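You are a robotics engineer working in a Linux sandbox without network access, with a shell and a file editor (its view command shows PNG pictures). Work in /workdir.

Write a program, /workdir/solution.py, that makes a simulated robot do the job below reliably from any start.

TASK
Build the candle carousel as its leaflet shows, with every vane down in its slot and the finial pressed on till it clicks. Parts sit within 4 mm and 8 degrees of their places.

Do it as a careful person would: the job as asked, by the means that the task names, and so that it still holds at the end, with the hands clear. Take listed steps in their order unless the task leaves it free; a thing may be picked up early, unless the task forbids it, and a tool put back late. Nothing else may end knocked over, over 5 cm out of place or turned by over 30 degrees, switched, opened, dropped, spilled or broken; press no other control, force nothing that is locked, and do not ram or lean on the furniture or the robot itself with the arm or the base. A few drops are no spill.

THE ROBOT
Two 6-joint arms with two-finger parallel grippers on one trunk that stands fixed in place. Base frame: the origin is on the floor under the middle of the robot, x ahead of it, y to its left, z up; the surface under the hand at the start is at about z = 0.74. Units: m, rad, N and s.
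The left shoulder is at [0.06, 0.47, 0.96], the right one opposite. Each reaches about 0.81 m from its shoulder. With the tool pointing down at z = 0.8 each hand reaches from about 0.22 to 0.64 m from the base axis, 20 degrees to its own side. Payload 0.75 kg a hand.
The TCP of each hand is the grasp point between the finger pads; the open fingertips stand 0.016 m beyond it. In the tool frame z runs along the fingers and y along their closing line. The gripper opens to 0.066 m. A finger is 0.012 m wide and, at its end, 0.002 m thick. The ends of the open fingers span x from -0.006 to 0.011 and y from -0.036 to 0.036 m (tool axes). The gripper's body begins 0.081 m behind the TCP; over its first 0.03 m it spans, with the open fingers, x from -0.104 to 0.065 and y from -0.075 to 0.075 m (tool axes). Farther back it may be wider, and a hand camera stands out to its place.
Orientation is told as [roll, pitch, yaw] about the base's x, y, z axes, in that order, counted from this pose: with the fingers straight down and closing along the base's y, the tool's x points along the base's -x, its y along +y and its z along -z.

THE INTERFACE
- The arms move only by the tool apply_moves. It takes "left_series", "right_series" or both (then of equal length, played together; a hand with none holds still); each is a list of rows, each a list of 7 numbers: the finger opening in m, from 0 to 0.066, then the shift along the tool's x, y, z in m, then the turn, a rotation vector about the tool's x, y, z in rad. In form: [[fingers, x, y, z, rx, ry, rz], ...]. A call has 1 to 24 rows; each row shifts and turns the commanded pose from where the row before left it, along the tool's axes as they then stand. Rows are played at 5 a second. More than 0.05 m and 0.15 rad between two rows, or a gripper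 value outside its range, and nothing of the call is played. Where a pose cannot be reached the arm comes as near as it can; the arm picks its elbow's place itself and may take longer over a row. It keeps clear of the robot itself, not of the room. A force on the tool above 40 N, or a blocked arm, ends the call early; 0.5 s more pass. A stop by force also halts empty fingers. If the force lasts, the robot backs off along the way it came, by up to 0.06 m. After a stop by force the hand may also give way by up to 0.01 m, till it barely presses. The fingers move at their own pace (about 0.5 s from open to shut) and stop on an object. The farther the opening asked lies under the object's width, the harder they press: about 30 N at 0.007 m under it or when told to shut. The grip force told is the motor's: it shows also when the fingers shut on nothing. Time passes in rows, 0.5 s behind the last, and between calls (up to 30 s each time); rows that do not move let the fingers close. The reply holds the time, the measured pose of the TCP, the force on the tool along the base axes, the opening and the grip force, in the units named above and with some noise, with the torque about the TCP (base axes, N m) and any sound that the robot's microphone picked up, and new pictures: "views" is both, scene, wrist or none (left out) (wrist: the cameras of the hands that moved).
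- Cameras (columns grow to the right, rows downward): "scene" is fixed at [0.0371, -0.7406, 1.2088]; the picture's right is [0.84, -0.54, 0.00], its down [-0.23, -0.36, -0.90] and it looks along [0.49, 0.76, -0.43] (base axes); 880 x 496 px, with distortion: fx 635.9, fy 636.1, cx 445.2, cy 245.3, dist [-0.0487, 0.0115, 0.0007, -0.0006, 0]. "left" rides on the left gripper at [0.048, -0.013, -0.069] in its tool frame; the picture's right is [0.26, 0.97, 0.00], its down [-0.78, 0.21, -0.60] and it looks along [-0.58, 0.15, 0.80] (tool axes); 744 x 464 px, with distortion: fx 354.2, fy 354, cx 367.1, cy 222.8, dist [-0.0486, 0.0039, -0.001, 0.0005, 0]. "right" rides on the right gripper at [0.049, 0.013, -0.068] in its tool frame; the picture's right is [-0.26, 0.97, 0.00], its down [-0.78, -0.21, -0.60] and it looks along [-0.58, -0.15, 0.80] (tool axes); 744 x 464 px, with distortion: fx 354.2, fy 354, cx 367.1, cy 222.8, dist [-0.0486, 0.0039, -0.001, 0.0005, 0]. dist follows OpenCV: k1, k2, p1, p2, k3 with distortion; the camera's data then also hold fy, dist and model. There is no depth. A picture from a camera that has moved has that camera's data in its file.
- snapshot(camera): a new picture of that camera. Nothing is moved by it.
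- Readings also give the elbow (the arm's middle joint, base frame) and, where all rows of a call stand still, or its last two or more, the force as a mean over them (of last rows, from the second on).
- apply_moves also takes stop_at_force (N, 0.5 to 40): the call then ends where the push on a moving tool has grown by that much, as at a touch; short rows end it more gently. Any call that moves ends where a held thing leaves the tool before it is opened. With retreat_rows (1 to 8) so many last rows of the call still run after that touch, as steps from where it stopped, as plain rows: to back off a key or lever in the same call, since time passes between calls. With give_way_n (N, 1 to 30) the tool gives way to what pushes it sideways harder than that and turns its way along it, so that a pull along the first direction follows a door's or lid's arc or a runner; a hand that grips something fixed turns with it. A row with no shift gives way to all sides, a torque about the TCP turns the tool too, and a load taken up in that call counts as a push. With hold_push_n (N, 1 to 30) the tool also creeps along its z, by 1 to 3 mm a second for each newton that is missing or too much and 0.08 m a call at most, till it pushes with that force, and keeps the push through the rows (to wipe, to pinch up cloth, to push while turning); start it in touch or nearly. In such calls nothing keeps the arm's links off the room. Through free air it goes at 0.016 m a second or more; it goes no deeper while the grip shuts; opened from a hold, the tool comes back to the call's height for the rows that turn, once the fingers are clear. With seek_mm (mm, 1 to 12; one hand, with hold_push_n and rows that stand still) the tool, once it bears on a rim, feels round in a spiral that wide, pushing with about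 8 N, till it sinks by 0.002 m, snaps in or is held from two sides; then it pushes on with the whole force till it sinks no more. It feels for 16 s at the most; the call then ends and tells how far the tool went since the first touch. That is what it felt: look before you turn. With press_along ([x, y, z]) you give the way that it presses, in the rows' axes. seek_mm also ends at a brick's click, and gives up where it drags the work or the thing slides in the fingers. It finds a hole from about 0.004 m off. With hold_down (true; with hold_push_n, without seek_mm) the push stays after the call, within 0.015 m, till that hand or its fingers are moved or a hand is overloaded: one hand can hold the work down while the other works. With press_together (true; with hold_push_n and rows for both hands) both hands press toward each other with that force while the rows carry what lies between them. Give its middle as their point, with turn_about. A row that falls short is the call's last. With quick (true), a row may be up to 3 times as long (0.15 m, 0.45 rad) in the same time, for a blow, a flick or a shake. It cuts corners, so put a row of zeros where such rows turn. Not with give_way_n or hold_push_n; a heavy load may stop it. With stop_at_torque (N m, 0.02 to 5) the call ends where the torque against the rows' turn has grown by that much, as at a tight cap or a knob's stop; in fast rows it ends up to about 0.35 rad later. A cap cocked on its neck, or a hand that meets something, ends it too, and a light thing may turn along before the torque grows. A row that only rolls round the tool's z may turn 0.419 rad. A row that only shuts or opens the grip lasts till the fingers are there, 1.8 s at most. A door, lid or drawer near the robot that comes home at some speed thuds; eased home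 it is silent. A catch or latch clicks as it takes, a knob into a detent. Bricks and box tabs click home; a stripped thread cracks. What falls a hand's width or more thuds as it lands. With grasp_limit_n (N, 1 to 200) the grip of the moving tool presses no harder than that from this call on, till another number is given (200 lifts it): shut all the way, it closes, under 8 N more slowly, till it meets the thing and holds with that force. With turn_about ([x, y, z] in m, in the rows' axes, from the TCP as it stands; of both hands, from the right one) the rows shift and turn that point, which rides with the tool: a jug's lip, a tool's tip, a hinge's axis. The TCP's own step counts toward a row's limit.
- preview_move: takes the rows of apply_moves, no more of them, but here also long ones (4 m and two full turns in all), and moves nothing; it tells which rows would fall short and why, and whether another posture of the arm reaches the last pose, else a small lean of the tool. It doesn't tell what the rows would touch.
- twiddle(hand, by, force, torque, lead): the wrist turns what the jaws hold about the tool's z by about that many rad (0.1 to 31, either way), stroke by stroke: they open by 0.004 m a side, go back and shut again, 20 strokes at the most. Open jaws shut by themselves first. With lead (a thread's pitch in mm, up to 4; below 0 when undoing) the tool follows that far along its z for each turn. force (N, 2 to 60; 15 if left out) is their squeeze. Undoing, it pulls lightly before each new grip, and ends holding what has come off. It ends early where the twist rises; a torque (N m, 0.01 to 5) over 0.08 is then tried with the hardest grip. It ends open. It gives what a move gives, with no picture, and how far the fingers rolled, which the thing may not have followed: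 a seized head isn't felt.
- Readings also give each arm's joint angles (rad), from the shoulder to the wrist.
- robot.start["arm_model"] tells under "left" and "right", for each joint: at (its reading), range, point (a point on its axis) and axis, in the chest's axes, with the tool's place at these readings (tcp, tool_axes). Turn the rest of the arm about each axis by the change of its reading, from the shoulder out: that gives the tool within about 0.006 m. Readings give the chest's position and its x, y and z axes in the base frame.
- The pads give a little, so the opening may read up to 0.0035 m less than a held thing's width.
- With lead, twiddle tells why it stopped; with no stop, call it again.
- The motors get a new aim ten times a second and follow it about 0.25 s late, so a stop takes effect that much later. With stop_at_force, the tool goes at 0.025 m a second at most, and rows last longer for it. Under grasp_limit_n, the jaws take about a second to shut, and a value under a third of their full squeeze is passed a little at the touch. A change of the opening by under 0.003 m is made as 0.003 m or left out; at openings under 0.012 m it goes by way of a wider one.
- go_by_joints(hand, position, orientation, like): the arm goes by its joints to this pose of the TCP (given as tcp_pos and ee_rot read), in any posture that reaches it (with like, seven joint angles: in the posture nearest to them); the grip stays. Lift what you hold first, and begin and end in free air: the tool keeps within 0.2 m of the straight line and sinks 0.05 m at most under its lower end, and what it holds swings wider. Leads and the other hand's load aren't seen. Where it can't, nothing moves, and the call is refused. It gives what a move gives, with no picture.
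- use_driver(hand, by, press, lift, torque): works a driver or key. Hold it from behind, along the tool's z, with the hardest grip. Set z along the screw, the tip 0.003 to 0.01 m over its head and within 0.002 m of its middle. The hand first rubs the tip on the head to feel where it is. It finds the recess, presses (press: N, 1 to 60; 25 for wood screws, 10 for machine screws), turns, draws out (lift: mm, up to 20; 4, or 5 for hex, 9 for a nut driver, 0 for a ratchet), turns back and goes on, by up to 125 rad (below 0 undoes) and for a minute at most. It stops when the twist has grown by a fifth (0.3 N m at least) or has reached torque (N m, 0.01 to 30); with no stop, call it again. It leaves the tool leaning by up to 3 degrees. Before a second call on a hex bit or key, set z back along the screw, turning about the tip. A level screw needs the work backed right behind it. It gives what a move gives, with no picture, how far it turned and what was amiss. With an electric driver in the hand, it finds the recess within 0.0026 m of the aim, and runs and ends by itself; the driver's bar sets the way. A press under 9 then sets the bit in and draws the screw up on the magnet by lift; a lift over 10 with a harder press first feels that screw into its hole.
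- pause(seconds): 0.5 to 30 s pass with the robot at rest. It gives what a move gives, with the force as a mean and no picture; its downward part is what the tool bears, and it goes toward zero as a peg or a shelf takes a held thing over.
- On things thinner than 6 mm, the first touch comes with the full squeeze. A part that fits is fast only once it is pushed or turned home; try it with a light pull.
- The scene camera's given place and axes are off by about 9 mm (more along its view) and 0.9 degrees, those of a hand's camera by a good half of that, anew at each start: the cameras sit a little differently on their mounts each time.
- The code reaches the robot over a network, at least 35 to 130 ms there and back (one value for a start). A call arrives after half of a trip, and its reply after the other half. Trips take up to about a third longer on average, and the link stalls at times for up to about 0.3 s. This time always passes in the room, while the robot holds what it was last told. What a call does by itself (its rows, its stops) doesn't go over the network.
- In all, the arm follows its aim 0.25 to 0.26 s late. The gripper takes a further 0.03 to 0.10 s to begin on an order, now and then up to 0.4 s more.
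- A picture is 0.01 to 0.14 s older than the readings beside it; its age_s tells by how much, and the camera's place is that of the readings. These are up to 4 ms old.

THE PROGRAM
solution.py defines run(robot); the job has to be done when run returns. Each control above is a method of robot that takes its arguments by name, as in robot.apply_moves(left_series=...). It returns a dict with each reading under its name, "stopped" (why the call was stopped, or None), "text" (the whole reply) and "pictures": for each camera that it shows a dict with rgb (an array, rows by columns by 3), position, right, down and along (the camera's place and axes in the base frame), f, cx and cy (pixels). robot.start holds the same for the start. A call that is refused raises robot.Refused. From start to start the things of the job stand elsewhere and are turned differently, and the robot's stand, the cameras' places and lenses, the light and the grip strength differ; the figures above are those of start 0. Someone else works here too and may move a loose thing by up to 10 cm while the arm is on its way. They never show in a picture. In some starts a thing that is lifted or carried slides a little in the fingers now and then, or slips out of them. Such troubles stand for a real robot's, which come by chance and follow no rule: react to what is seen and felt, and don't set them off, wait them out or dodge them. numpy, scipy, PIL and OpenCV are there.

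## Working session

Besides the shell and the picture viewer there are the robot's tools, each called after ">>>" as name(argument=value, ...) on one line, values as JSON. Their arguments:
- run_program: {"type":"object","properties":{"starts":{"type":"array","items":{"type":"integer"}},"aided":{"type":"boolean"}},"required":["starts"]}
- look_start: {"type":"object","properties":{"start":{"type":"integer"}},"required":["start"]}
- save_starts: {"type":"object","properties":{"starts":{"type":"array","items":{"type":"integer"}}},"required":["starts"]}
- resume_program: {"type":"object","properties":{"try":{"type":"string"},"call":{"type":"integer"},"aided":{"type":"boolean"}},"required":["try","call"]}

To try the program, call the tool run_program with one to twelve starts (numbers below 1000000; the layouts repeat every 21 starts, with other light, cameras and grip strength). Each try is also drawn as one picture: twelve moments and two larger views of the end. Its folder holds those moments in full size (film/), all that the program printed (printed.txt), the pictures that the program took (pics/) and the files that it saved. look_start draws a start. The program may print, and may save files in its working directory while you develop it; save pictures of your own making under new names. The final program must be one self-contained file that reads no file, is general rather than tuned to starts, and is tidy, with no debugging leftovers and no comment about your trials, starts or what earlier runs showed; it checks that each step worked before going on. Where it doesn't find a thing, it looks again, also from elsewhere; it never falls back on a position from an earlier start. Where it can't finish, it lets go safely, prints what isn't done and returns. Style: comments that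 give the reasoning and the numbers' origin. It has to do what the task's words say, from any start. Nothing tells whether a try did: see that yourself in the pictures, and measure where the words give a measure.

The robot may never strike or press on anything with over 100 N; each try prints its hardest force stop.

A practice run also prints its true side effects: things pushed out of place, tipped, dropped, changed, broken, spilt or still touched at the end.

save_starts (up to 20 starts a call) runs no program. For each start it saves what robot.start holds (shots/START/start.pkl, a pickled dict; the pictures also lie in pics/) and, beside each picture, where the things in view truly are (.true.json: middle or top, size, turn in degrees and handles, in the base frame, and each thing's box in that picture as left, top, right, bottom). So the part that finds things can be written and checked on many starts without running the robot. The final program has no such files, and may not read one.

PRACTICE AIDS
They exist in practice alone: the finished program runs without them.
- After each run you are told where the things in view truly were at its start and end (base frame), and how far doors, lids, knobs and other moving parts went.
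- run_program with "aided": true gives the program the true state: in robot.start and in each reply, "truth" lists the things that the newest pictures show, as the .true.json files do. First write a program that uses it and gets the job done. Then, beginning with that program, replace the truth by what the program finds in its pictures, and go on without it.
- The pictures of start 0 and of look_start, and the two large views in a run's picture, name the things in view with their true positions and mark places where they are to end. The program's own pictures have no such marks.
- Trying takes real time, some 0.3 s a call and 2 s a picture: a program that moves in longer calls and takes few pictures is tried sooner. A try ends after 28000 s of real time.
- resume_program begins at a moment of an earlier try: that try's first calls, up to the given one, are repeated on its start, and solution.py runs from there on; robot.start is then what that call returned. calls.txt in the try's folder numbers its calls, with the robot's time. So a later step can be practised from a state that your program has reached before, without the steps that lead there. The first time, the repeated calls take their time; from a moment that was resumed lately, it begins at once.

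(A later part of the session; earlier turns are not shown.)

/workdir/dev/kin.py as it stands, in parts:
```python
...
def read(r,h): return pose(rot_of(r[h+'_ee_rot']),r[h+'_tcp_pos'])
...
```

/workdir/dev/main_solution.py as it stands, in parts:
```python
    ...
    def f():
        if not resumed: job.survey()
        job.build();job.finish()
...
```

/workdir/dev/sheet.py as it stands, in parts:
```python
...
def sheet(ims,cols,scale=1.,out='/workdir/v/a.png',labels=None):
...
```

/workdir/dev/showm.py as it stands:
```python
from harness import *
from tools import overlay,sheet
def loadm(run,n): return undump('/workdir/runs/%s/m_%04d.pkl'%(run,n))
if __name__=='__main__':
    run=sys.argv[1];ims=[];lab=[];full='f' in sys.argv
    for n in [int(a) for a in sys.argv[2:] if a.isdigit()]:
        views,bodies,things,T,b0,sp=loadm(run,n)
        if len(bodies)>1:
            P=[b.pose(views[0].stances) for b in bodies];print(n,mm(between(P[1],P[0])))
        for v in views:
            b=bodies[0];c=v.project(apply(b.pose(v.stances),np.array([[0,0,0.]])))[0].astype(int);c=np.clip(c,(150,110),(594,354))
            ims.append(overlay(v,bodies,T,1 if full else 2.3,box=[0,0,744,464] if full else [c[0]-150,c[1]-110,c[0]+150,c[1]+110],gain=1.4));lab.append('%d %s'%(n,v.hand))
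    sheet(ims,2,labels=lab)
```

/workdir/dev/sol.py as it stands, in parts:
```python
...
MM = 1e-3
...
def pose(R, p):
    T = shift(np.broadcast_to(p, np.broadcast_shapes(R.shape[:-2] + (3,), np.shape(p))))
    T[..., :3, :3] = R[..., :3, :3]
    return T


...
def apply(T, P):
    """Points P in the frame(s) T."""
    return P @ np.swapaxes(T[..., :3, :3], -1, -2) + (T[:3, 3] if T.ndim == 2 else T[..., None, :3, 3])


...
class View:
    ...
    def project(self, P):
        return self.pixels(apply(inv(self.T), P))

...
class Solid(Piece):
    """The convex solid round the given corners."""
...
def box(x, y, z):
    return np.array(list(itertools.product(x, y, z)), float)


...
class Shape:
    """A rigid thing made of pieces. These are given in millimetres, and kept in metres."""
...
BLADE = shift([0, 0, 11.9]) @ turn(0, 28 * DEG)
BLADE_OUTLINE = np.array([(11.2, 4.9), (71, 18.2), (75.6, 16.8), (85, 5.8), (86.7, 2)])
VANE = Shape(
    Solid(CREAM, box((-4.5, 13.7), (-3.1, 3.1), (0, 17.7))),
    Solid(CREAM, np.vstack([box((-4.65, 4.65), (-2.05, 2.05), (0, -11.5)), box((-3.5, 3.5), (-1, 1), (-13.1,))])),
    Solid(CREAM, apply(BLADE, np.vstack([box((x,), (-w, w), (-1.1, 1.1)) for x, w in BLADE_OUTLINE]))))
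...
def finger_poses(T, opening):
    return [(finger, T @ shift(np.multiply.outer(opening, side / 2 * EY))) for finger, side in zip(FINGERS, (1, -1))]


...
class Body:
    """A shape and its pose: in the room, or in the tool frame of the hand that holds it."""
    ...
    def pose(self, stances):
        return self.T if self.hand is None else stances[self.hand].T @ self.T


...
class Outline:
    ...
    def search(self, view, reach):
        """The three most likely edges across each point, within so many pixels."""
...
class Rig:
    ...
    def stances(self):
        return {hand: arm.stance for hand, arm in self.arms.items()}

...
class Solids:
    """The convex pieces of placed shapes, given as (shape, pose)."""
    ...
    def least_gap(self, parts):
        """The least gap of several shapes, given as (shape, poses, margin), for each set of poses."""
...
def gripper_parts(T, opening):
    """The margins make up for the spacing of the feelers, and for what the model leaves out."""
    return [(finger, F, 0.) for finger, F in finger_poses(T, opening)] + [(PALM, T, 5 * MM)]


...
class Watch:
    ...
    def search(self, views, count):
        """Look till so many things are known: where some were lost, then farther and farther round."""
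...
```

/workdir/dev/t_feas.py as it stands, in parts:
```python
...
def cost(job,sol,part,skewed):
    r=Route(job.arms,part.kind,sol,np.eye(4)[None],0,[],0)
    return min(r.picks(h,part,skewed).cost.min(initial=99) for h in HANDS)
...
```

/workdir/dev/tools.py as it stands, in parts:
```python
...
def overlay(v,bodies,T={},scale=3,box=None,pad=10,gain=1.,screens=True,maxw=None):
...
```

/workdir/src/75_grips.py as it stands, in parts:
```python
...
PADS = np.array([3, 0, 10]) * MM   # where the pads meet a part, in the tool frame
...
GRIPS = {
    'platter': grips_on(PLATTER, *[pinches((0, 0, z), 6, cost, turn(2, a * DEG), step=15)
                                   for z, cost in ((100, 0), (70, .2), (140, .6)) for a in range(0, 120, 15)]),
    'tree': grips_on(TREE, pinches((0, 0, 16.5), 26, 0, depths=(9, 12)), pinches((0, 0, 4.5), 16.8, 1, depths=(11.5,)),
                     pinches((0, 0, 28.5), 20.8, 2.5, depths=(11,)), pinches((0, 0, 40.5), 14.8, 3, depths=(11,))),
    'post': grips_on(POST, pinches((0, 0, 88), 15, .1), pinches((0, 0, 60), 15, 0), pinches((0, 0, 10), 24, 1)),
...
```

>>> run_program(starts=[22,23,24,25,26,27,29,31,32,33,41], aided=true)

```text
start 22: the program ran to its end; ended at 3409 s after 1477 calls; force stops 1, the hardest at 57 N; side effects: none; picture: runs/026_start22/film.png
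truly, at the start (base frame, m): carousel platter middle [0.515, -0.108, 0.83], turned 92.0 degrees; wooden tree middle [0.621, 0.046, 0.755], turned 81.0 degrees; wooden tree middle [0.607, 0.183, 0.768], turned -175.0 degrees; wooden tree middle [0.43, -0.04, 0.776], turned -110.0 degrees; turned post middle [0.328, -0.04, 0.818], turned -90.0 degrees; turned post middle [0.328, -0.1, 0.818], turned -90.0 degrees; cross beam middle [0.254, 0.074, 0.753], turned -107.0 degrees; small taper middle [0.253, -0.04, 0.784], turned -90.0 degrees; small taper middle [0.253, -0.09, 0.784], turned -90.0 degrees; small taper middle [0.253, -0.14, 0.784], turned -90.0 degrees; small taper middle [0.253, -0.19, 0.784], turned -90.0 degrees; rotor hub middle [0.361, -0.247, 0.762], turned 46.0 degrees; rotor vane middle [0.239, 0.222, 0.758], turned 4.0 degrees; rotor vane middle [0.296, 0.427, 0.758], turned -101.0 degrees; rotor vane middle [0.294, 0.31, 0.767], turned 0.0 degrees; rotor vane middle [0.373, 0.453, 0.758], turned -104.0 degrees
truly, at the end (base frame, m): carousel platter middle [0.439, 0.13, 0.849], turned 163.0 degrees; wooden tree middle [0.414, 0.157, 0.801], turned -12.0 degrees; wooden tree middle [0.474, 0.138, 0.801], turned 95.0 degrees; wooden tree middle [0.428, 0.096, 0.801], turned -129.0 degrees; turned post middle [0.439, 0.212, 0.834], turned -56.0 degrees; turned post middle [0.439, 0.048, 0.834], turned -79.0 degrees; cross beam middle [0.439, 0.129, 0.894], turned 90.0 degrees; small taper middle [0.379, 0.189, 0.802], turned 61.0 degrees; small taper middle [0.379, 0.07, 0.802], turned 42.0 degrees; small taper middle [0.498, 0.189, 0.802], turned -93.0 degrees; small taper middle [0.498, 0.07, 0.802], turned 156.0 degrees; rotor hub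 middle [0.438, 0.13, 0.929], turned -145.0 degrees; rotor vane middle [0.491, 0.105, 0.939], turned -25.0 degrees; rotor vane middle [0.443, 0.071, 0.938], turned -85.0 degrees; rotor vane middle [0.433, 0.188, 0.939], turned 95.0 degrees; rotor vane middle [0.385, 0.154, 0.938], turned 155.0 degrees
/workdir/dev/harness.py:72: RuntimeWarning: invalid value encountered in arccos
  log(' pick',part.kind.name,hand,part.T[:3,3]*1e3,'up',part.T[2,:3],'w %.1f cost %.1f tilt %.0f skew %.0f'%(grip.width[0]*1e3,grip.cost[0],np.arccos(-T[2,2])/DEG,norm(between(grip.G[0],grip.open_at[0])[3:])/DEG),'at',apply(grip.G[0],PADS)*1e3);return orig(s,part,hand,grip,T)
The carousel is built.
1477 3409 cpu 412
1477 3409 mounted 19 troubles 10

start 23: the program ran to its end; ended at 2557 s after 1092 calls; force stops 0; side effects: none; picture: runs/026_start23/film.png
truly, at the start (base frame, m): carousel platter middle [0.619, -0.327, 0.83], turned 4.0 degrees; wooden tree middle [0.657, -0.151, 0.768], turned 3.0 degrees; wooden tree middle [0.596, -0.119, 0.776], turned 128.0 degrees; wooden tree middle [0.657, -0.069, 0.768], turned 26.0 degrees; turned post middle [0.378, -0.14, 0.818], turned -90.0 degrees; turned post middle [0.378, -0.2, 0.818], turned -90.0 degrees; cross beam middle [0.313, 0.03, 0.753], turned -90.0 degrees; small taper middle [0.303, -0.14, 0.784], turned -90.0 degrees; small taper middle [0.303, -0.19, 0.784], turned -90.0 degrees; small taper middle [0.303, -0.24, 0.784], turned -90.0 degrees; small taper middle [0.303, -0.29, 0.784], turned -90.0 degrees; rotor hub middle [0.456, -0.284, 0.763], turned -2.0 degrees; rotor vane middle [0.448, 0.345, 0.759], turned -155.0 degrees; rotor vane middle [0.324, 0.241, 0.759], turned -110.0 degrees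; rotor vane middle [0.43, 0.23, 0.761], turned 1.0 degrees; rotor vane middle [0.586, 0.339, 0.758], turned -153.0 degrees
truly, at the end (base frame, m): carousel platter middle [0.488, 0.03, 0.849], turned 34.0 degrees; wooden tree middle [0.468, 0.06, 0.801], turned 3.0 degrees; wooden tree middle [0.524, 0.032, 0.801], turned 137.0 degrees; wooden tree middle [0.472, -0.002, 0.801], turned 13.0 degrees; turned post middle [0.488, -0.052, 0.834], turned -33.0 degrees; turned post middle [0.488, 0.112, 0.834], turned 135.0 degrees; cross beam middle [0.488, 0.029, 0.894], turned -90.0 degrees; small taper middle [0.547, 0.089, 0.802], turned -84.0 degrees; small taper middle [0.429, 0.089, 0.802], turned -39.0 degrees; small taper middle [0.547, -0.03, 0.802], turned 168.0 degrees; small taper middle [0.428, -0.029, 0.802], turned -126.0 degrees; rotor hub middle [0.488, 0.03, 0.929], turned 87.0 degrees; rotor vane middle [0.492, 0.088, 0.94], turned 87.0 degrees; rotor vane middle [0.485, -0.029, 0.937], turned -93.0 degrees; rotor vane middle [0.538, -0.002, 0.936], turned -33.0 degrees; rotor vane middle [0.54, 0.056, 0.938], turned 27.0 degrees
1092 2557 FAILED RuntimeError('enough')
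1092 2557 cpu 234
1092 2557 mounted 17 troubles 13

start 24: the program ran to its end; ended at 2526 s after 1106 calls; force stops 0; side effects: none; picture: runs/026_start24/film.png
truly, at the start (base frame, m): carousel platter middle [0.534, -0.314, 0.83], turned 93.0 degrees; wooden tree middle [0.65, -0.028, 0.768], turned -55.0 degrees; wooden tree middle [0.631, -0.185, 0.776], turned 155.0 degrees; wooden tree middle [0.503, -0.125, 0.776], turned -54.0 degrees; turned post middle [0.378, -0.14, 0.818], turned -90.0 degrees; turned post middle [0.378, -0.2, 0.818], turned -90.0 degrees; cross beam middle [0.276, -0.021, 0.753], turned 76.0 degrees; small taper middle [0.303, -0.14, 0.784], turned -90.0 degrees; small taper middle [0.303, -0.19, 0.784], turned -90.0 degrees; small taper middle [0.303, -0.24, 0.784], turned -90.0 degrees; small taper middle [0.303, -0.29, 0.784], turned -90.0 degrees; rotor hub middle [0.422, -0.321, 0.763], turned 170.0 degrees; rotor vane middle [0.275, 0.213, 0.759], turned -93.0 degrees; rotor vane middle [0.412, 0.218, 0.758], turned -77.0 degrees; rotor vane middle [0.383, 0.36, 0.758], turned 31.0 degrees; rotor vane middle [0.523, 0.365, 0.758], turned -37.0 degrees
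truly, at the end (base frame, m): carousel platter middle [0.488, 0.03, 0.849], turned 150.0 degrees; wooden tree middle [0.47, -0.001, 0.801], turned -2.0 degrees; wooden tree middle [0.524, 0.03, 0.801], turned 164.0 degrees; wooden tree middle [0.47, 0.062, 0.801], turned -156.0 degrees; turned post middle [0.488, -0.052, 0.834], turned -28.0 degrees; turned post middle [0.488, 0.112, 0.834], turned 138.0 degrees; cross beam middle [0.488, 0.03, 0.894], turned 90.0 degrees; small taper middle [0.429, -0.03, 0.802], turned -48.0 degrees; small taper middle [0.548, 0.089, 0.802], turned -102.0 degrees; small taper middle [0.429, 0.09, 0.802], turned 86.0 degrees; small taper middle [0.548, -0.029, 0.802], turned 150.0 degrees; rotor hub middle [0.488, 0.03, 0.929], turned -28.0 degrees; rotor vane middle [0.54, 0.003, 0.938], turned -28.0 degrees; rotor vane middle [0.538, 0.061, 0.938], turned 32.0 degrees; rotor vane middle [0.438, -0.001, 0.939], turned -148.0 degrees; rotor vane middle [0.49, -0.029, 0.938], turned -88.0 degrees
The carousel is built.
1106 2526 cpu 252
1106 2526 mounted 19 troubles 4

start 25: the program ran to its end; ended at 3485 s after 1456 calls; force stops 0; side effects: none; picture: runs/026_start25/film.png
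truly, at the start (base frame, m): carousel platter middle [0.55, -0.332, 0.83], turned -10.0 degrees; wooden tree middle [0.506, -0.127, 0.776], turned -149.0 degrees; wooden tree middle [0.626, -0.082, 0.776], turned -16.0 degrees; wooden tree middle [0.555, -0.161, 0.776], turned -73.0 degrees; turned post middle [0.378, -0.14, 0.818], turned -90.0 degrees; turned post middle [0.378, -0.2, 0.818], turned -90.0 degrees; cross beam middle [0.27, -0.064, 0.753], turned -92.0 degrees; small taper middle [0.303, -0.14, 0.784], turned -90.0 degrees; small taper middle [0.303, -0.19, 0.784], turned -90.0 degrees; small taper middle [0.303, -0.24, 0.784], turned -90.0 degrees; small taper middle [0.303, -0.29, 0.784], turned -90.0 degrees; rotor hub middle [0.422, -0.328, 0.763], turned 95.0 degrees; rotor vane middle [0.398, 0.317, 0.758], turned -95.0 degrees; rotor vane middle [0.619, 0.357, 0.75], turned -52.0 degrees; rotor vane middle [0.429, 0.212, 0.761], turned 2.0 degrees; rotor vane middle [0.479, 0.367, 0.757], turned 147.0 degrees
truly, at the end (base frame, m): carousel platter middle [0.488, 0.03, 0.849], turned 31.0 degrees; wooden tree middle [0.471, -0.002, 0.801], turned 172.0 degrees; wooden tree middle [0.47, 0.061, 0.801], turned -72.0 degrees; wooden tree middle [0.524, 0.03, 0.801], turned -88.0 degrees; turned post middle [0.488, 0.112, 0.834], turned -37.0 degrees; turned post middle [0.488, -0.052, 0.834], turned -58.0 degrees; cross beam middle [0.488, 0.029, 0.894], turned -90.0 degrees; small taper middle [0.547, 0.089, 0.802], turned -87.0 degrees; small taper middle [0.429, -0.03, 0.802], turned -133.0 degrees; small taper middle [0.548, -0.029, 0.802], turned 167.0 degrees; small taper middle [0.428, 0.089, 0.802], turned 58.0 degrees; rotor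 hub middle [0.488, 0.029, 0.929], turned -152.0 degrees; rotor vane middle [0.54, 0.057, 0.938], turned 28.0 degrees; rotor vane middle [0.439, 0.06, 0.939], turned 148.0 degrees; rotor vane middle [0.49, 0.088, 0.939], turned 88.0 degrees; rotor vane middle [0.538, -0.001, 0.938], turned -32.0 degrees
The carousel is built.
1456 3485 cpu 273
1456 3485 mounted 19 troubles 6

start 26: the program ran to its end; ended at 2557 s after 1088 calls; force stops 0; side effects: none; picture: runs/026_start26/film.png
truly, at the start (base frame, m): carousel platter middle [0.553, -0.254, 0.83], turned -30.0 degrees; wooden tree middle [0.515, -0.066, 0.776], turned -156.0 degrees; wooden tree middle [0.48, -0.128, 0.776], turned 83.0 degrees; wooden tree middle [0.615, 0.177, 0.757], turned 40.0 degrees; turned post middle [0.328, -0.09, 0.818], turned -90.0 degrees; turned post middle [0.328, -0.15, 0.818], turned -90.0 degrees; cross beam middle [0.284, 0.11, 0.753], turned 87.0 degrees; small taper middle [0.253, -0.09, 0.784], turned -90.0 degrees; small taper middle [0.253, -0.14, 0.784], turned -90.0 degrees; small taper middle [0.253, -0.19, 0.784], turned -90.0 degrees; small taper middle [0.253, -0.24, 0.784], turned -90.0 degrees; rotor hub middle [0.375, -0.284, 0.763], turned -120.0 degrees; rotor vane middle [0.358, 0.329, 0.758], turned 84.0 degrees; rotor vane middle [0.243, 0.348, 0.761], turned -68.0 degrees; rotor vane middle [0.278, 0.244, 0.759], turned 176.0 degrees; rotor vane middle [0.476, 0.383, 0.758], turned -139.0 degrees
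truly, at the end (base frame, m): carousel platter middle [0.438, 0.08, 0.849], turned 33.0 degrees; wooden tree middle [0.422, 0.048, 0.801], turned 176.0 degrees; wooden tree middle [0.474, 0.081, 0.801], turned 15.0 degrees; wooden tree middle [0.418, 0.11, 0.801], turned -117.0 degrees; turned post middle [0.438, 0.162, 0.834], turned -61.0 degrees; turned post middle [0.438, -0.002, 0.834], turned -55.0 degrees; cross beam middle [0.438, 0.08, 0.894], turned 90.0 degrees; small taper middle [0.498, 0.139, 0.802], turned -85.0 degrees; small taper middle [0.497, 0.02, 0.802], turned 149.0 degrees; small taper middle [0.378, 0.139, 0.802], turned 88.0 degrees; small taper middle [0.378, 0.02, 0.802], turned 10.0 degrees; rotor hub middle [0.438, 0.08, 0.929], turned 39.0 degrees; rotor vane middle [0.392, 0.043, 0.939], turned -141.0 degrees; rotor vane middle [0.484, 0.116, 0.938], turned 39.0 degrees; rotor vane middle [0.383, 0.101, 0.939], turned 159.0 degrees; rotor vane middle [0.447, 0.022, 0.939], turned -81.0 degrees
The carousel is built.
1088 2557 cpu 328
1088 2557 mounted 19 troubles 2

start 27: the program ran to its end; ended at 3876 s after 1629 calls; force stops 0; side effects: cc vane3 is still touched; picture: runs/026_start27/film.png
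truly, at the start (base frame, m): carousel platter middle [0.562, -0.203, 0.83], turned -66.0 degrees; wooden tree middle [0.296, 0.066, 0.776], turned -160.0 degrees; wooden tree middle [0.6, 0.044, 0.768], turned -98.0 degrees; wooden tree middle [0.614, -0.005, 0.768], turned -84.0 degrees; turned post middle [0.328, -0.09, 0.818], turned -90.0 degrees; turned post middle [0.328, -0.15, 0.818], turned -90.0 degrees; cross beam middle [0.232, 0.087, 0.753], turned 83.0 degrees; small taper middle [0.253, -0.09, 0.784], turned -90.0 degrees; small taper middle [0.253, -0.14, 0.784], turned -90.0 degrees; small taper middle [0.253, -0.19, 0.784], turned -90.0 degrees; small taper middle [0.253, -0.24, 0.784], turned -90.0 degrees; rotor hub middle [0.42, -0.274, 0.763], turned 30.0 degrees; rotor vane middle [0.278, 0.404, 0.761], turned -170.0 degrees; rotor vane middle [0.294, 0.33, 0.767], turned 0.0 degrees; rotor vane middle [0.33, 0.233, 0.758], turned -14.0 degrees; rotor vane middle [0.558, 0.345, 0.76], turned -140.0 degrees
truly, at the end (base frame, m): carousel platter middle [0.433, 0.08, 0.849], turned -119.0 degrees; wooden tree middle [0.465, 0.062, 0.801], turned 128.0 degrees; wooden tree middle [0.432, 0.116, 0.801], turned 173.0 degrees; wooden tree middle [0.402, 0.062, 0.801], turned -82.0 degrees; turned post middle [0.434, -0.002, 0.834], turned -27.0 degrees; turned post middle [0.433, 0.162, 0.834], turned -42.0 degrees; cross beam middle [0.434, 0.079, 0.894], turned 90.0 degrees; small taper middle [0.492, 0.14, 0.802], turned -85.0 degrees; small taper middle [0.374, 0.02, 0.802], turned 16.0 degrees; small taper middle [0.493, 0.021, 0.802], turned 178.0 degrees; small taper middle [0.373, 0.138, 0.802], turned 79.0 degrees; rotor hub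 middle [0.434, 0.08, 0.929], turned 106.0 degrees; rotor vane middle [0.491, 0.065, 0.935], turned -14.0 degrees; rotor vane middle [0.475, 0.122, 0.935], turned 46.0 degrees; rotor vane middle [0.289, 0.279, 0.768], turned -152.0 degrees; rotor vane middle [0.495, 0.084, 0.965], turned 2.0 degrees
1629 3875 FAILED RuntimeError('enough')
1629 3875 cpu 436
1629 3875 mounted 15 troubles 13

start 29: the program ran to its end; ended at 3298 s after 1399 calls; force stops 0; side effects: none; picture: runs/026_start29/film.png
truly, at the start (base frame, m): carousel platter middle [0.566, -0.299, 0.83], turned 37.0 degrees; wooden tree middle [0.627, -0.093, 0.776], turned 116.0 degrees; wooden tree middle [0.259, -0.167, 0.776], turned 135.0 degrees; wooden tree middle [0.683, 0.074, 0.751], turned -86.0 degrees; turned post middle [0.378, -0.14, 0.818], turned -90.0 degrees; turned post middle [0.378, -0.2, 0.818], turned -90.0 degrees; cross beam middle [0.313, -0.011, 0.753], turned 68.0 degrees; small taper middle [0.303, -0.14, 0.784], turned -90.0 degrees; small taper middle [0.303, -0.19, 0.784], turned -90.0 degrees; small taper middle [0.303, -0.24, 0.784], turned -90.0 degrees; small taper middle [0.303, -0.29, 0.784], turned -90.0 degrees; rotor hub middle [0.383, -0.35, 0.761], turned 108.0 degrees; rotor vane middle [0.353, 0.353, 0.759], turned -147.0 degrees; rotor vane middle [0.384, 0.243, 0.758], turned 66.0 degrees; rotor vane middle [0.286, 0.193, 0.756], turned -169.0 degrees; rotor vane middle [0.485, 0.355, 0.758], turned -78.0 degrees
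truly, at the end (base frame, m): carousel platter middle [0.488, 0.03, 0.849], turned 29.0 degrees; wooden tree middle [0.524, 0.029, 0.801], turned 131.0 degrees; wooden tree middle [0.47, 0.061, 0.801], turned -91.0 degrees; wooden tree middle [0.47, -0.001, 0.801], turned 136.0 degrees; turned post middle [0.488, -0.052, 0.834], turned -25.0 degrees; turned post middle [0.488, 0.112, 0.834], turned 148.0 degrees; cross beam middle [0.488, 0.029, 0.894], turned 90.0 degrees; small taper middle [0.547, 0.09, 0.802], turned -75.0 degrees; small taper middle [0.547, -0.029, 0.802], turned -177.0 degrees; small taper middle [0.429, 0.09, 0.802], turned 86.0 degrees; small taper middle [0.429, -0.029, 0.802], turned -120.0 degrees; rotor hub middle [0.488, 0.03, 0.929], turned -88.0 degrees; rotor vane middle [0.49, -0.029, 0.939], turned -88.0 degrees; rotor vane middle [0.439, -0.001, 0.939], turned -148.0 degrees; rotor vane middle [0.54, 0.002, 0.938], turned -28.0 degrees; rotor vane middle [0.538, 0.061, 0.938], turned 32.0 degrees
The carousel is built.
1399 3298 cpu 326
1399 3298 mounted 19 troubles 8

start 31: the program ran to its end; ended at 2367 s after 1022 calls; force stops 0; side effects: none; picture: runs/026_start31/film.png
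truly, at the start (base frame, m): carousel platter middle [0.504, -0.152, 0.83], turned 82.0 degrees; wooden tree middle [0.627, 0.08, 0.757], turned -107.0 degrees; wooden tree middle [0.578, 0.179, 0.776], turned 84.0 degrees; wooden tree middle [0.411, -0.132, 0.776], turned -89.0 degrees; turned post middle [0.328, -0.09, 0.818], turned -90.0 degrees; turned post middle [0.328, -0.15, 0.818], turned -90.0 degrees; cross beam middle [0.263, 0.08, 0.753], turned -90.0 degrees; small taper middle [0.253, -0.09, 0.784], turned -90.0 degrees; small taper middle [0.253, -0.14, 0.784], turned -90.0 degrees; small taper middle [0.253, -0.19, 0.784], turned -90.0 degrees; small taper middle [0.253, -0.24, 0.784], turned -90.0 degrees; rotor hub middle [0.333, -0.225, 0.763], turned -36.0 degrees; rotor vane middle [0.294, 0.4, 0.767], turned 0.0 degrees; rotor vane middle [0.311, 0.334, 0.758], turned 169.0 degrees; rotor vane middle [0.328, 0.295, 0.758], turned 1.0 degrees; rotor vane middle [0.444, 0.4, 0.767], turned 0.0 degrees
truly, at the end (base frame, m): carousel platter middle [0.438, 0.08, 0.849], turned 155.0 degrees; wooden tree middle [0.418, 0.11, 0.801], turned 151.0 degrees; wooden tree middle [0.474, 0.083, 0.801], turned 43.0 degrees; wooden tree middle [0.423, 0.048, 0.801], turned -177.0 degrees; turned post middle [0.438, 0.162, 0.834], turned -65.0 degrees; turned post middle [0.438, -0.002, 0.834], turned -62.0 degrees; cross beam middle [0.439, 0.079, 0.894], turned -90.0 degrees; small taper middle [0.379, 0.139, 0.802], turned 0.0 degrees; small taper middle [0.498, 0.02, 0.802], turned 179.0 degrees; small taper middle [0.497, 0.14, 0.802], turned -116.0 degrees; small taper middle [0.379, 0.02, 0.802], turned 15.0 degrees; rotor hub middle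 [0.438, 0.08, 0.929], turned 97.0 degrees; rotor vane middle [0.432, 0.138, 0.939], turned 97.0 degrees; rotor vane middle [0.445, 0.022, 0.938], turned -83.0 degrees; rotor vane middle [0.385, 0.103, 0.939], turned 157.0 degrees; rotor vane middle [0.492, 0.057, 0.938], turned -23.0 degrees
The carousel is built.
1022 2367 cpu 316
1022 2367 mounted 19 troubles 4

start 32: the program ran to its end; ended at 2586 s after 1098 calls; force stops 0; side effects: cc vane2 is still touched; picture: runs/026_start32/film.png
truly, at the start (base frame, m): carousel platter middle [0.496, -0.407, 0.83], turned 13.0 degrees; wooden tree middle [0.462, -0.24, 0.776], turned 57.0 degrees; wooden tree middle [0.575, -0.222, 0.776], turned 54.0 degrees; wooden tree middle [0.572, -0.096, 0.776], turned -172.0 degrees; turned post middle [0.328, -0.24, 0.818], turned -90.0 degrees; turned post middle [0.328, -0.3, 0.818], turned -90.0 degrees; cross beam middle [0.263, -0.07, 0.753], turned -90.0 degrees; small taper middle [0.253, -0.24, 0.784], turned -90.0 degrees; small taper middle [0.253, -0.29, 0.784], turned -90.0 degrees; small taper middle [0.253, -0.34, 0.784], turned -90.0 degrees; small taper middle [0.253, -0.39, 0.784], turned -90.0 degrees; rotor hub middle [0.378, -0.432, 0.763], turned 61.0 degrees; rotor vane middle [0.294, 0.25, 0.767], turned 0.0 degrees; rotor vane middle [0.337, 0.166, 0.758], turned -4.0 degrees; rotor vane middle [0.3, 0.074, 0.759], turned 150.0 degrees; rotor vane middle [0.567, 0.127, 0.758], turned 18.0 degrees
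truly, at the end (base frame, m): carousel platter middle [0.438, -0.07, 0.849], turned 11.0 degrees; wooden tree middle [0.43, -0.035, 0.801], turned 148.0 degrees; wooden tree middle [0.472, -0.082, 0.801], turned 75.0 degrees; wooden tree middle [0.411, -0.094, 0.801], turned -178.0 degrees; turned post middle [0.438, 0.012, 0.834], turned 32.0 degrees; turned post middle [0.438, -0.152, 0.834], turned -140.0 degrees; cross beam middle [0.439, -0.071, 0.894], turned 90.0 degrees; small taper middle [0.379, -0.011, 0.802], turned 7.0 degrees; small taper middle [0.378, -0.13, 0.802], turned 12.0 degrees; small taper middle [0.497, -0.129, 0.802], turned -150.0 degrees; rotor hub middle [0.438, -0.07, 0.929], turned -167.0 degrees; rotor vane middle [0.455, -0.014, 0.939], turned 73.0 degrees; rotor vane middle [0.381, -0.084, 0.939], turned -167.0 degrees; rotor vane middle [0.491, -0.041, 0.969], turned 30.0 degrees; rotor vane middle [0.567, 0.127, 0.758], turned 17.0 degrees; rotor vane middle [0.478, -0.113, 0.938], turned -47.0 degrees
/workdir/dev/harness.py:72: RuntimeWarning: invalid value encountered in arccos
  log(' pick',part.kind.name,hand,part.T[:3,3]*1e3,'up',part.T[2,:3],'w %.1f cost %.1f tilt %.0f skew %.0f'%(grip.width[0]*1e3,grip.cost[0],np.arccos(-T[2,2])/DEG,norm(between(grip.G[0],grip.open_at[0])[3:])/DEG),'at',apply(grip.G[0],PADS)*1e3);return orig(s,part,hand,grip,T)
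1098 2586 FAILED RuntimeError('enough')
1098 2586 cpu 326
1098 2586 mounted 15 troubles 13

start 33: the program ran to its end; ended at 2873 s after 1267 calls; force stops 0; side effects: none; picture: runs/026_start33/film.png
truly, at the start (base frame, m): carousel platter middle [0.602, -0.226, 0.83], turned 174.0 degrees; wooden tree middle [0.648, 0.088, 0.768], turned 2.0 degrees; wooden tree middle [0.67, -0.044, 0.755], turned 92.0 degrees; wooden tree middle [0.417, -0.042, 0.776], turned 179.0 degrees; turned post middle [0.378, -0.04, 0.818], turned -90.0 degrees; turned post middle [0.378, -0.1, 0.818], turned -90.0 degrees; cross beam middle [0.319, 0.077, 0.753], turned 65.0 degrees; small taper middle [0.303, -0.04, 0.784], turned -90.0 degrees; small taper middle [0.303, -0.09, 0.784], turned -90.0 degrees; small taper middle [0.303, -0.14, 0.784], turned -90.0 degrees; small taper middle [0.303, -0.19, 0.784], turned -90.0 degrees; rotor hub middle [0.429, -0.192, 0.763], turned 103.0 degrees; rotor vane middle [0.368, 0.441, 0.758], turned 166.0 degrees; rotor vane middle [0.344, 0.38, 0.767], turned 0.0 degrees; rotor vane middle [0.328, 0.291, 0.754], turned 13.0 degrees; rotor vane middle [0.568, 0.456, 0.758], turned 19.0 degrees
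truly, at the end (base frame, m): carousel platter middle [0.489, 0.129, 0.849], turned -90.0 degrees; wooden tree middle [0.525, 0.129, 0.801], turned -51.0 degrees; wooden tree middle [0.471, 0.161, 0.801], turned -77.0 degrees; wooden tree middle [0.471, 0.099, 0.801], turned 114.0 degrees; turned post middle [0.489, 0.212, 0.834], turned -74.0 degrees; turned post middle [0.489, 0.048, 0.834], turned -55.0 degrees; cross beam middle [0.489, 0.129, 0.894], turned 90.0 degrees; small taper middle [0.43, 0.189, 0.802], turned -32.0 degrees; small taper middle [0.548, 0.07, 0.802], turned -163.0 degrees; small taper middle [0.549, 0.189, 0.802], turned -143.0 degrees; small taper middle [0.43, 0.07, 0.802], turned -151.0 degrees; rotor hub middle [0.489, 0.129, 0.929], turned -147.0 degrees; rotor vane middle [0.437, 0.156, 0.939], turned 153.0 degrees; rotor vane middle [0.486, 0.188, 0.94], turned 93.0 degrees; rotor vane middle [0.538, 0.161, 0.939], turned 33.0 degrees; rotor vane middle [0.492, 0.071, 0.937], turned -87.0 degrees
The carousel is built.
1267 2873 cpu 326
1267 2873 mounted 19 troubles 4

start 41: the program ran to its end; ended at 2421 s after 999 calls; force stops 0; side effects: cc vane4 is still touched; picture: runs/026_start41/film.png
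truly, at the start (base frame, m): carousel platter middle [0.619, -0.299, 0.83], turned -16.0 degrees; wooden tree middle [0.539, -0.171, 0.776], turned 143.0 degrees; wooden tree middle [0.628, 0.06, 0.776], turned -43.0 degrees; wooden tree middle [0.514, -0.234, 0.776], turned 62.0 degrees; turned post middle [0.378, -0.19, 0.818], turned -90.0 degrees; turned post middle [0.378, -0.25, 0.818], turned -90.0 degrees; cross beam middle [0.29, -0.038, 0.753], turned 103.0 degrees; small taper middle [0.303, -0.19, 0.784], turned -90.0 degrees; small taper middle [0.303, -0.24, 0.784], turned -90.0 degrees; small taper middle [0.303, -0.29, 0.784], turned -90.0 degrees; small taper middle [0.303, -0.34, 0.784], turned -90.0 degrees; rotor hub middle [0.449, -0.298, 0.763], turned 175.0 degrees; rotor vane middle [0.339, 0.312, 0.757], turned 142.0 degrees; rotor vane middle [0.344, 0.23, 0.767], turned 0.0 degrees; rotor vane middle [0.313, 0.134, 0.758], turned 163.0 degrees; rotor vane middle [0.526, 0.312, 0.758], turned 59.0 degrees
truly, at the end (base frame, m): carousel platter middle [0.488, -0.02, 0.849], turned 39.0 degrees; wooden tree middle [0.465, 0.009, 0.801], turned 33.0 degrees; wooden tree middle [0.475, -0.053, 0.801], turned 16.0 degrees; wooden tree middle [0.523, -0.014, 0.801], turned 32.0 degrees; turned post middle [0.488, 0.062, 0.834], turned -5.0 degrees; turned post middle [0.488, -0.102, 0.834], turned -124.0 degrees; cross beam middle [0.488, -0.02, 0.894], turned -90.0 degrees; small taper middle [0.548, 0.04, 0.802], turned -85.0 degrees; small taper middle [0.429, 0.04, 0.802], turned 36.0 degrees; small taper middle [0.429, -0.079, 0.802], turned -122.0 degrees; small taper middle [0.547, -0.079, 0.802], turned 168.0 degrees; rotor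 hub middle [0.652, -0.047, 0.761], turned 141.0 degrees; rotor vane middle [0.366, -0.266, 0.761], turned 113.0 degrees; rotor vane middle [0.62, -0.035, 0.755], turned 75.0 degrees; rotor vane middle [0.488, -0.277, 0.76], turned 8.0 degrees; rotor vane middle [0.526, 0.312, 0.758], turned 59.0 degrees
999 2420 FAILED RuntimeError('enough')
999 2420 cpu 284
999 2420 mounted 14 troubles 13
```

```bash
cd /workdir; cat > dev/tr.py <<'E'
import sys,re,glob
run=sys.argv[1]
for s in sys.argv[2:] or sorted((f.split('start')[1] for f in glob.glob('/workdir/runs/%s_start*'%run)),key=int):
    o=[]
    for l in open('/workdir/runs/%s_start%s/log.txt'%(run,s)):
        w=l.split()
        if len(w)<3: continue
        if 'TROUBLE' in l:
            t=l.split('TROUBLE')[1];p=re.findall(r"'(\w+)'",t[t.rfind('['):]);t=t[:t.rfind('[')].replace(' the ',' ').strip()
            t=re.sub(r'stopped in row \d+ \(\w+ hand\):','STOP',t)[:42]
            o.append('<%s %s|%s>'%(w[0],t,'.'.join(p[1:4])))
        elif w[2]=='mounted' and len(w)>6: o.append(w[3][:2])
        elif w[2]=='put': o.append('put')
        elif 'thud' in l: o.append('THUD')
    print('==',s,' '.join(o))
E
python dev/tr.py 026
```

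```text
== 22 pl tr tr tr po po be ta ta ta ta hu va <627 vane is not where it was|take.pick> <662 fingers did not get vane|take.pick.grasp> va <890 vane does not go on|run.enter> <930 vane does not go down|run.lower> <941 vane does not lie in hand as expected|hand_over.track> put <991 fingers did not get vane|hand_over.grasp> va va <1101 fingers did not get vane|hand_over.grasp> <1161 fingers did not get vane|hand_over.grasp> <1179 there is no clear way for left arm|hand_over.go_home.go> va <1286 STOP force on tool passed its limit at 57 |take.pick.grasp> va fi
== 23 pl tr tr tr po po <306 fingers did not get beam|take.pick.grasp> be ta ta ta ta hu va va <728 vane is not where it was|take.pick> va va va <959 no vane can be taken to its place|> <971 no vane can be taken to its place|> <986 no vane can be taken to its place|> <998 no vane can be taken to its place|> <1011 no vane can be taken to its place|> <1025 no vane can be taken to its place|> <1039 no vane can be taken to its place|> <1054 no vane can be taken to its place|> <1067 no vane can be taken to its place|> <1080 no vane can be taken to its place|> <1092 no vane can be taken to its place|>
== 24 pl tr tr tr po po be ta ta ta ta hu <577 fingers did not get vane|take.pick.grasp> va va va va <876 fingers did not get vane|hand_over.grasp> <899 fingers did not get vane|hand_over.grasp> <918 fingers did not get vane|hand_over.grasp> va va fi
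== 25 pl tr tr <201 fingers did not get tree|take.pick.grasp> tr po po be ta ta ta ta <771 hub does not go on|run.enter> hu va va va <1013 fingers did not get vane|hand_over.grasp> va <1121 fingers did not get vane|hand_over.grasp> va <1242 vane does not lie in hand as expected|take.pick.track> <1299 fingers did not get vane|hand_over.grasp> va fi
== 26 pl tr tr <171 fingers did not get tree|take.pick.grasp> tr po po be ta ta ta ta hu va va va <781 fingers did not get vane|hand_over.grasp> va va va fi
== 27 pl tr tr tr po po <294 fingers did not get beam|take.pick.grasp> <311 no beam can be taken to its place|> be ta ta ta ta hu va va va <721 fingers did not get vane|hand_over.grasp> <786 vane does not sit in its place|run> <933 vane has slid in fingers|run.approach> <1007 vane does not go on|run.enter> <1082 vane does not go on|run.enter> <1157 vane does not go on|run.enter> put <1249 vane has slid in fingers|run.approach> <1335 vane does not go on|run.enter> <1410 vane does not go on|run.enter> <1540 hub is not to be seen clearly|run.enter.line_up> put <1629 vane has slid in fingers|run.approach>
== 29 pl tr tr tr po po <338 fingers did not get beam|take.pick.grasp> be ta <485 fingers did not get taper|take.pick.grasp> ta ta ta <779 hub does not go on|run.enter> hu va va va va <1095 fingers did not get vane|hand_over.grasp> <1114 fingers did not get vane|hand_over.grasp> <1187 vane does not sit in its place|run> va put <1213 vane could not be taken to its place in th|> <1266 fingers did not get vane|hand_over.grasp> va fi
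== 31 pl tr tr tr po po be ta ta ta ta hu va va va va va <832 vane has slid in fingers|run.approach> va <940 finial has slid in fingers|run.approach> <946 finial has slid in fingers|run.approach> <952 finial has slid in fingers|run.approach> fi
== 32 pl tr tr tr po po be ta ta ta <461 taper is not where it was|take.pick> ta hu va <640 fingers did not get vane|take.pick.grasp> <670 fingers did not get vane|take.pick.grasp> va va <772 fingers did not get vane|hand_over.grasp> <792 fingers did not get vane|hand_over.grasp> <811 fingers did not get vane|hand_over.grasp> <830 fingers did not get vane|hand_over.grasp> put <890 fingers did not get vane|hand_over.grasp> <951 fingers did not get vane|hand_over.grasp> <974 fingers did not get vane|hand_over.grasp> <991 fingers did not get vane|hand_over.grasp> put <1050 fingers did not get vane|hand_over.grasp> <1098 vane has slid in fingers|run.approach>
== 33 pl tr tr tr po po be ta ta ta ta hu va <739 vane has slid in fingers|run.approach> va va <878 fingers did not get vane|take.pick.grasp> va va <1065 fingers did not get vane|take.pick.grasp> <1178 vane does not sit in its place|run> va fi
== 41 pl tr tr tr po po be ta ta ta ta hu va va <708 vane does not go down|run.lower> THUD <740 hub is not to be seen clearly|run.approach.look> <747 hub is not to be seen clearly|run.approach.look> <752 hub is not to be seen clearly|run.approach.look> put <820 hub is not to be seen clearly|run.approach.look> <825 hub is not to be seen clearly|run.approach.look> <831 hub is not to be seen clearly|run.approach.look> <838 hub is not to be seen clearly|run.approach.look> put <906 hub is not to be seen clearly|run.approach.look> <913 hub is not to be seen clearly|run.approach.look> <920 hub is not to be seen clearly|run.approach.look> <927 hub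 is not to be seen clearly|run.approach.look> put <999 hub is not to be seen clearly|run.approach.look>
```

```bash
cd /workdir; show(){ awk -v a=$2 -v b=$3 '$1>=a && $1<=b' runs/026_start$1/log.txt | cut -c1-150 | awk '{$2="";print}'; }; show 32 742 793; echo; show 24 860 877
```

```text
743  fit l 2 hub 0.88/349 [ 0.1 -0. -0.3 1.6 -1.2 -0. ] [0.2 0.3 0. ]
743  fit l 2 vane 0.28/229 d2.3 hub 0.89/357 d1.4 rel [ -8.7 -13.4 21. -0.2 -0.7 -119.7] [-1.2 0.4 -0.3]
743  fit l 2 vane 0.57/222 d1.7 hub 0.88/365 d1.3 rel [ -8.7 -13.4 21.7 -0.8 0.4 -117.8] [-0.1 0.7 0. ]
743  fit l 2 vane 0.77/223 d2.5 hub 0.87/366 d2.2 rel [ -8.6 -14.6 22.4 2.5 2. -119.8] [-1.5 2.6 -0.5]
743  fit l 2 vane 0.84/230 d0.7 hub 0.88/358 d0.7 rel [ -8.5 -15. 22.6 3. 2.7 -120.2] [-1. 2.2 -0.3]
743  mounted vane [ 0.3 0.1 0.6 -0.7 3.2 -0.2] 0.84
743  pick vane left [336.6 54.9 752.6] up [ 0.2 -1. 0. ] w 2.2 cost 1.6 tilt 30 skew 0 at [50.1 -0.9 11.4]
746  fingers l 13.0->13.2 0.0
749  fit l 1 vane 0.98/125 [ 0.3 -0.2 -0.3 0.6 0.2 -0.5]
749  fit l 1 vane 0.98/124 [ 0. -0. -0. -0. -0. -0.]
751  fit l 2 vane 0.97/287 [-0.2 -0.4 0.1 -0. -0. 0.4] [-0.1 -0.2 -0.2]
751  fit l 1 vane 0.96/162 [ 0. -0. 0. 0. -0. 0.1]
751  fit l 2 racks 0.76/299 [-2.3 0.5 1.4 -0. -0.1 -0.2] [-0.3 0.1 0. ]
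752  straight l [ 0.3 -1.2 0.4] F [ 2.7 -1.9 -1.5] o 13.2
753  settle l 1 0.57 [-0.2 0.5 0.1]
754  fingers l 0.0->1.3 25.2
755  straight l [ 0.9 -0.3 -0.3] F [ 3.3 -2.3 -1.4] o 1.3
756  fit l 1 vane 0.94/62 [ 0.2 -0.9 -0.3 -0.3 0.4 0.2]
756  handover left [337.5 110. 861.1] w 6.2 at [ 5.1 0. 10. ]
758  fingers r 66.0->66.0 0.0
762  fit r 2 vane 0.94/198 [ 0.1 -0.1 0.2 0.1 0.2 -0.1] [ 0.2 -0.4 1.3]
763  fingers r 20.2->20.1 0.1
767  fit r 3 vane 0.87/317 [-0.1 0.1 -0. 0.1 -0.1 0.1] [-0.1 -0.5 -0.1] [0.2 0.1 1.8]
768  straight r [ 0.6 0.1 -1.6] F [ 3.7 10.1 -1.2] o 20.1
769  settle r 1 0.40 [ 0.2 -0.1 -0.1]
770  fingers r 0.0->8.3 24.5
771  fingers r 20.2->20.5 0.0
772  straight r [ 0.1 0.9 -0.6] F [-0.1 -1.1 -2.2] o 20.5
772  TROUBLE the fingers did not get the vane ['bring', 'hand_over', 'grasp']
772  handover left [385.2 121.9 871.8] w 6.2 at [ 5.1 0. 10. ]
776  fingers r 66.0->66.0 0.0
780  fit r 2 vane 0.93/206 [ 0.1 -0. 0.1 -0.3 0.3 -0.5] [ 0. -0. 1.1]
781  fingers r 20.2->19.8 0.0
785  fit r 3 vane 0.89/324 [ 0. 0. -0.1 -0. -0.1 -0. ] [ 0.4 -0.1 -0.1] [0.6 0.2 1.5]
786  straight r [ 0.4 -1.3 -2. ] F [-0.5 0.3 -2.2] o 19.8
789  settle r 3 0.56 [-0.5 0. -0.2]
790  fingers r 0.0->8.9 25.1
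791  fingers r 20.2->19.8 0.1
792  straight r [-0.3 -0.1 -0.2] F [-0.1 0.2 -2.3] o 19.8
792  TROUBLE the fingers did not get the vane ['bring', 'hand_over', 'grasp']
792  handover left [381.7 150. 857.7] w 6.2 at [ 5.1 0. 10. ]

862  fingers r 66.0->65.5 0.1
863  fingers r 20.2->20.2 0.0
867  fit r 2 vane 0.88/132 [-0.1 -1.7 -1.5 0.1 -1.4 1.5] [ 0. -0.5 0. ]
868  straight r [-0.2 0.4 -1.6] F [10.3 5.2 -5.4] o 20.2
873  settle r 5 1.09 [-0.8 0.5 0.6]
874  fingers r 0.0->8.4 33.3
875  fingers r 20.2->20.4 0.1
876  straight r [-2. 0.7 -1.3] F [ 7.9 3.2 -2.6] o 20.4
876  TROUBLE the fingers did not get the vane ['bring', 'hand_over', 'grasp']
876  handover left [ 408.4 -153.5 861. ] w 6.2 at [ 4.1 0. 11.7]
```

```bash
cd /workdir; cat > dev/hos.py <<'E'
import sys,re,glob,collections,numpy as np
for run in sys.argv[1:]:
    D=collections.defaultdict(list)
    for f in sorted(glob.glob('/workdir/runs/%s_start*/log.txt'%run)):
        L=open(f).read().splitlines();s=f.split('start')[1].split('/')[0]
        for i,l in enumerate(L):
            m=re.search(r'(handover|pick vane) (\w+) \[.*?\] .*w ([\d.]+) .*at \[(.*?)\]',l)
            if not m or float(m[3]) not in (6.2,4.1,17.7,2.2): continue
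            at=np.array(m[4].split(),float)
            for k in L[i+1:i+30]:
                g=re.search(r'fingers \w 0.0->([\d.]+)',k)
                if g: D[m[1][:4],m[3],'x>4' if at[0]>4 and m[3]=='6.2' else ''].append('%s'%g[1]+('(%s)'%s if float(g[1])>float(m[3])+1.7 else ''));break
                if 'TROUBLE' in k: break
    print(run)
    for k in sorted(D): print(' ',k,' '.join(D[k]))
E
python dev/hos.py 025 026
```

```text
025
  ('hand', '2.2', '') 1.4 1.4 1.4 1.4 1.4 1.4 1.4 1.4 1.3 1.3 1.3 1.3 1.2 1.2 1.5 1.1 1.5 1.2 1.2 1.4 1.4 1.4 1.2 1.2 1.1 1.1 1.1 1.4 1.2 1.2 1.4
  ('hand', '6.2', '') 5.8 6.9 5.9 6.7 5.9 5.9 7.0 6.0 5.9 5.9 6.1 5.8 6.0 5.7 5.7
026
  ('hand', '2.2', '') 1.2 1.2 1.4 1.2 1.2 1.2 1.2 1.1 1.5 1.5 1.5 1.2 1.2 1.5 1.1 1.1 1.1 1.1 1.1 1.4 1.4 1.5 1.5 1.4 1.4 1.4 1.3 1.7 1.4 1.4 1.4 1.4 1.4 1.5 1.1 1.5 1.5
  ('hand', '6.2', '') 5.8 5.8 7.8 5.8 5.9 5.9 7.6 8.0(25) 7.2 6.8 7.4 7.4 5.9 6.1 6.1 5.7 6.0 6.0 6.0 5.9 5.9 6.1 6.1
  ('hand', '6.2', 'x>4') 8.0(22) 8.2(22) 7.8 8.2(22) 7.8 8.4(24) 8.1(24) 8.4(24) 7.8 8.2(26) 8.4(27) 6.5 8.6(29) 8.4(29) 8.3(29) 8.3(32) 8.9(32) 8.6(32) 8.6(32) 9.2(32) 8.6(32) 8.9(32) 8.6(32) 8.6(32)
```

```bash
cd /workdir; for r in 025 026; do grep -h " handover .* w 6.2" runs/${r}_start*/log.txt | sed 's/.*at //' | tr -d '[]' | awk '{printf "%.0f ", $1}'; echo; done; ls -la --time-style=full-iso src_ctx10/75_grips.py runs/025_start0/ck_0044.pkl | cut -c30-; ./py -c "
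from harness import *
g=GRIPS['vane'];g=g[g.width==6.2*MM];P=apply(g.G,PADS[None])[:,0]*1e3
part=Solids([(VANE,np.eye(4))])
blade=Solids([(Shape(Solid(CREAM, apply(BLADE, np.vstack([box((x,), (-w, w), (-1.1, 1.1)) for x, w in BLADE_OUTLINE])))),np.eye(4))])
gap=blade.least_gap(gripper_parts(g.G,g.width))*1e3
for c in np.unique(g.cost.round(2)):
    k=g.cost.round(2)==c;print(c,k.sum(),np.c_[np.degrees(np.arctan2(g.G[k,0,2],-g.G[k,2,2])),gap[k]].round(1)[::3].tolist())
"
```

```text
3 4 3 3 2 2 3 3 3 3 3 2 3 3 3 2 3 
2 4 4 4 4 4 4 3 4 2 2 3 4 4 4 4 3 3 4 4 4 5 2 4 3 5 5 3 2 2 3 4 4 3 4 3 5 5 5 5 5 3 5 5 5 5 3 2 3 
16 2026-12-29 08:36:39.735543648 +0000 runs/025_start0/ck_0044.pkl
58 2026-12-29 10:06:33.491949045 +0000 src_ctx10/75_grips.py
0.08 57 [[180.0, 1.8], [172.5, 1.1], [157.5, 1.6], [150.0, 1.1], [112.5, 0.8], [97.5, 2.1], [90.0, 2.2], [67.5, 0.8], [52.5, 0.5], [37.5, 0.8], [30.0, 1.4], [15.0, 1.4], [7.5, 2.3], [-7.5, 0.8], [-15.0, 1.3], [-30.0, 1.2], [-135.0, 1.2], [-157.5, 1.2], [-165.0, 0.8]]
0.45 69 [[180.0, 2.8], [172.5, 2.4], [157.5, 2.5], [150.0, 2.4], [135.0, 2.3], [127.5, 2.5], [112.5, 3.1], [105.0, 3.5], [90.0, 4.7], [82.5, 4.1], [67.5, 3.1], [60.0, 2.7], [45.0, 2.3], [37.5, 2.3], [22.5, 2.5], [15.0, 2.8], [0.0, 0.9], [-7.5, 1.2], [-22.5, 0.1], [-37.5, -0.2], [-142.5, -0.2], [-157.5, 0.6], [-165.0, 0.2]]
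0.57 30 [[180.0, 1.0], [157.5, -0.2], [105.0, 1.0], [97.5, 1.3], [45.0, -0.4], [37.5, 0.4], [22.5, 1.1], [7.5, -0.1], [-22.5, -0.2], [-142.5, 0.6]]
0.95 42 [[180.0, 1.2], [172.5, 0.7], [142.5, -0.2], [135.0, -0.2], [112.5, 0.9], [97.5, 2.2], [90.0, 2.2], [60.0, 0.2], [37.5, -0.2], [22.5, 0.3], [7.5, 1.5], [-7.5, -0.0], [-37.5, -0.2], [-165.0, 1.5]]
```

```bash
cd /workdir; for s in 22 24; do awk '/ handover .*w 6.2/{h=$0} /fingers . 0.0->7.[0-9]/{print h; print; f=3} f>0 && / fit /{print; f=0}' runs/026_start$s/log.txt | cut -c1-130 | head -9; done
```

```text
 687 1610    fingers l 0.0->7.5 33.1
 689 1613    fit l 1 vane 0.44/83 [ 1.   0.8 -0.8 -3.5 -0.2  0.5]
1101 2509  handover left [473.2 -73.1 844.9] w 6.2 at [ 4.1  0.  11.7]
1116 2542    fingers r 0.0->7.8 32.8
1120 2546    fit r 2 vane 0.86/172 [ 0.9  0.4  0.3  6.2  1.  -2.5] [-0.8  0.5  0.2]
1161 2643  handover left [332.4 -67.7 864.5] w 6.2 at [ 4.1  0.  11.7]
1175 2676    fingers r 0.0->7.8 33.4
1179 2680    fit r 2 vane 0.72/195 [ 0.7  0.3  0.5 -0.   0.9 -1.1] [-0.7 -0.7  1.3]
 918 2078  handover left [ 387.2 -139.5  853.1] w 6.2 at [ 4.1  0.  11.7]
 929 2104    fingers r 0.0->7.8 33.3
 933 2108    fit r 2 vane 0.73/191 [-0.6  0.9  0.6  4.4  1.8 -1.7] [ 1.3 -1.   1.1]
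```

```bash
cd /workdir; cat > dev/t_h.py <<'E'
from showm import *
ims=[]
for run,n in (('026_start22',1120),('026_start24',933)):
    views,bodies,things,T,b0,sp=loadm(run,n)
    b=bodies[0];G=inv(b.T);print(apply(G,PADS)*1e3,G[:3,2].round(2),G[:3,0].round(2),views[0].stances[b.hand].opening)
    for v in views:
        st=v.stances[b.hand];F=[Body(s,inv(st.T)@t,b.hand) for s,t in finger_poses(st.T,st.opening)]
        c=v.project(apply(b.pose(v.stances),np.array([[0.008,0,0.01]])))[0].astype(int);c=np.clip(c,(80,60),(664,404))
        ims.append(overlay(v,bodies+F,T,3.6,box=[c[0]-80,c[1]-60,c[0]+80,c[1]+60],gain=1.5))
sheet(ims,2)
E
./py dev/t_h.py
```

```text
[ 2.8   0.46 11.48] [-0.78 -0.1  -0.62] [ 0.63 -0.06 -0.77] 0.0073
[ 3.41 -0.33 11.52] [-0.77 -0.07 -0.63] [ 0.64 -0.04 -0.77] 0.0073
```

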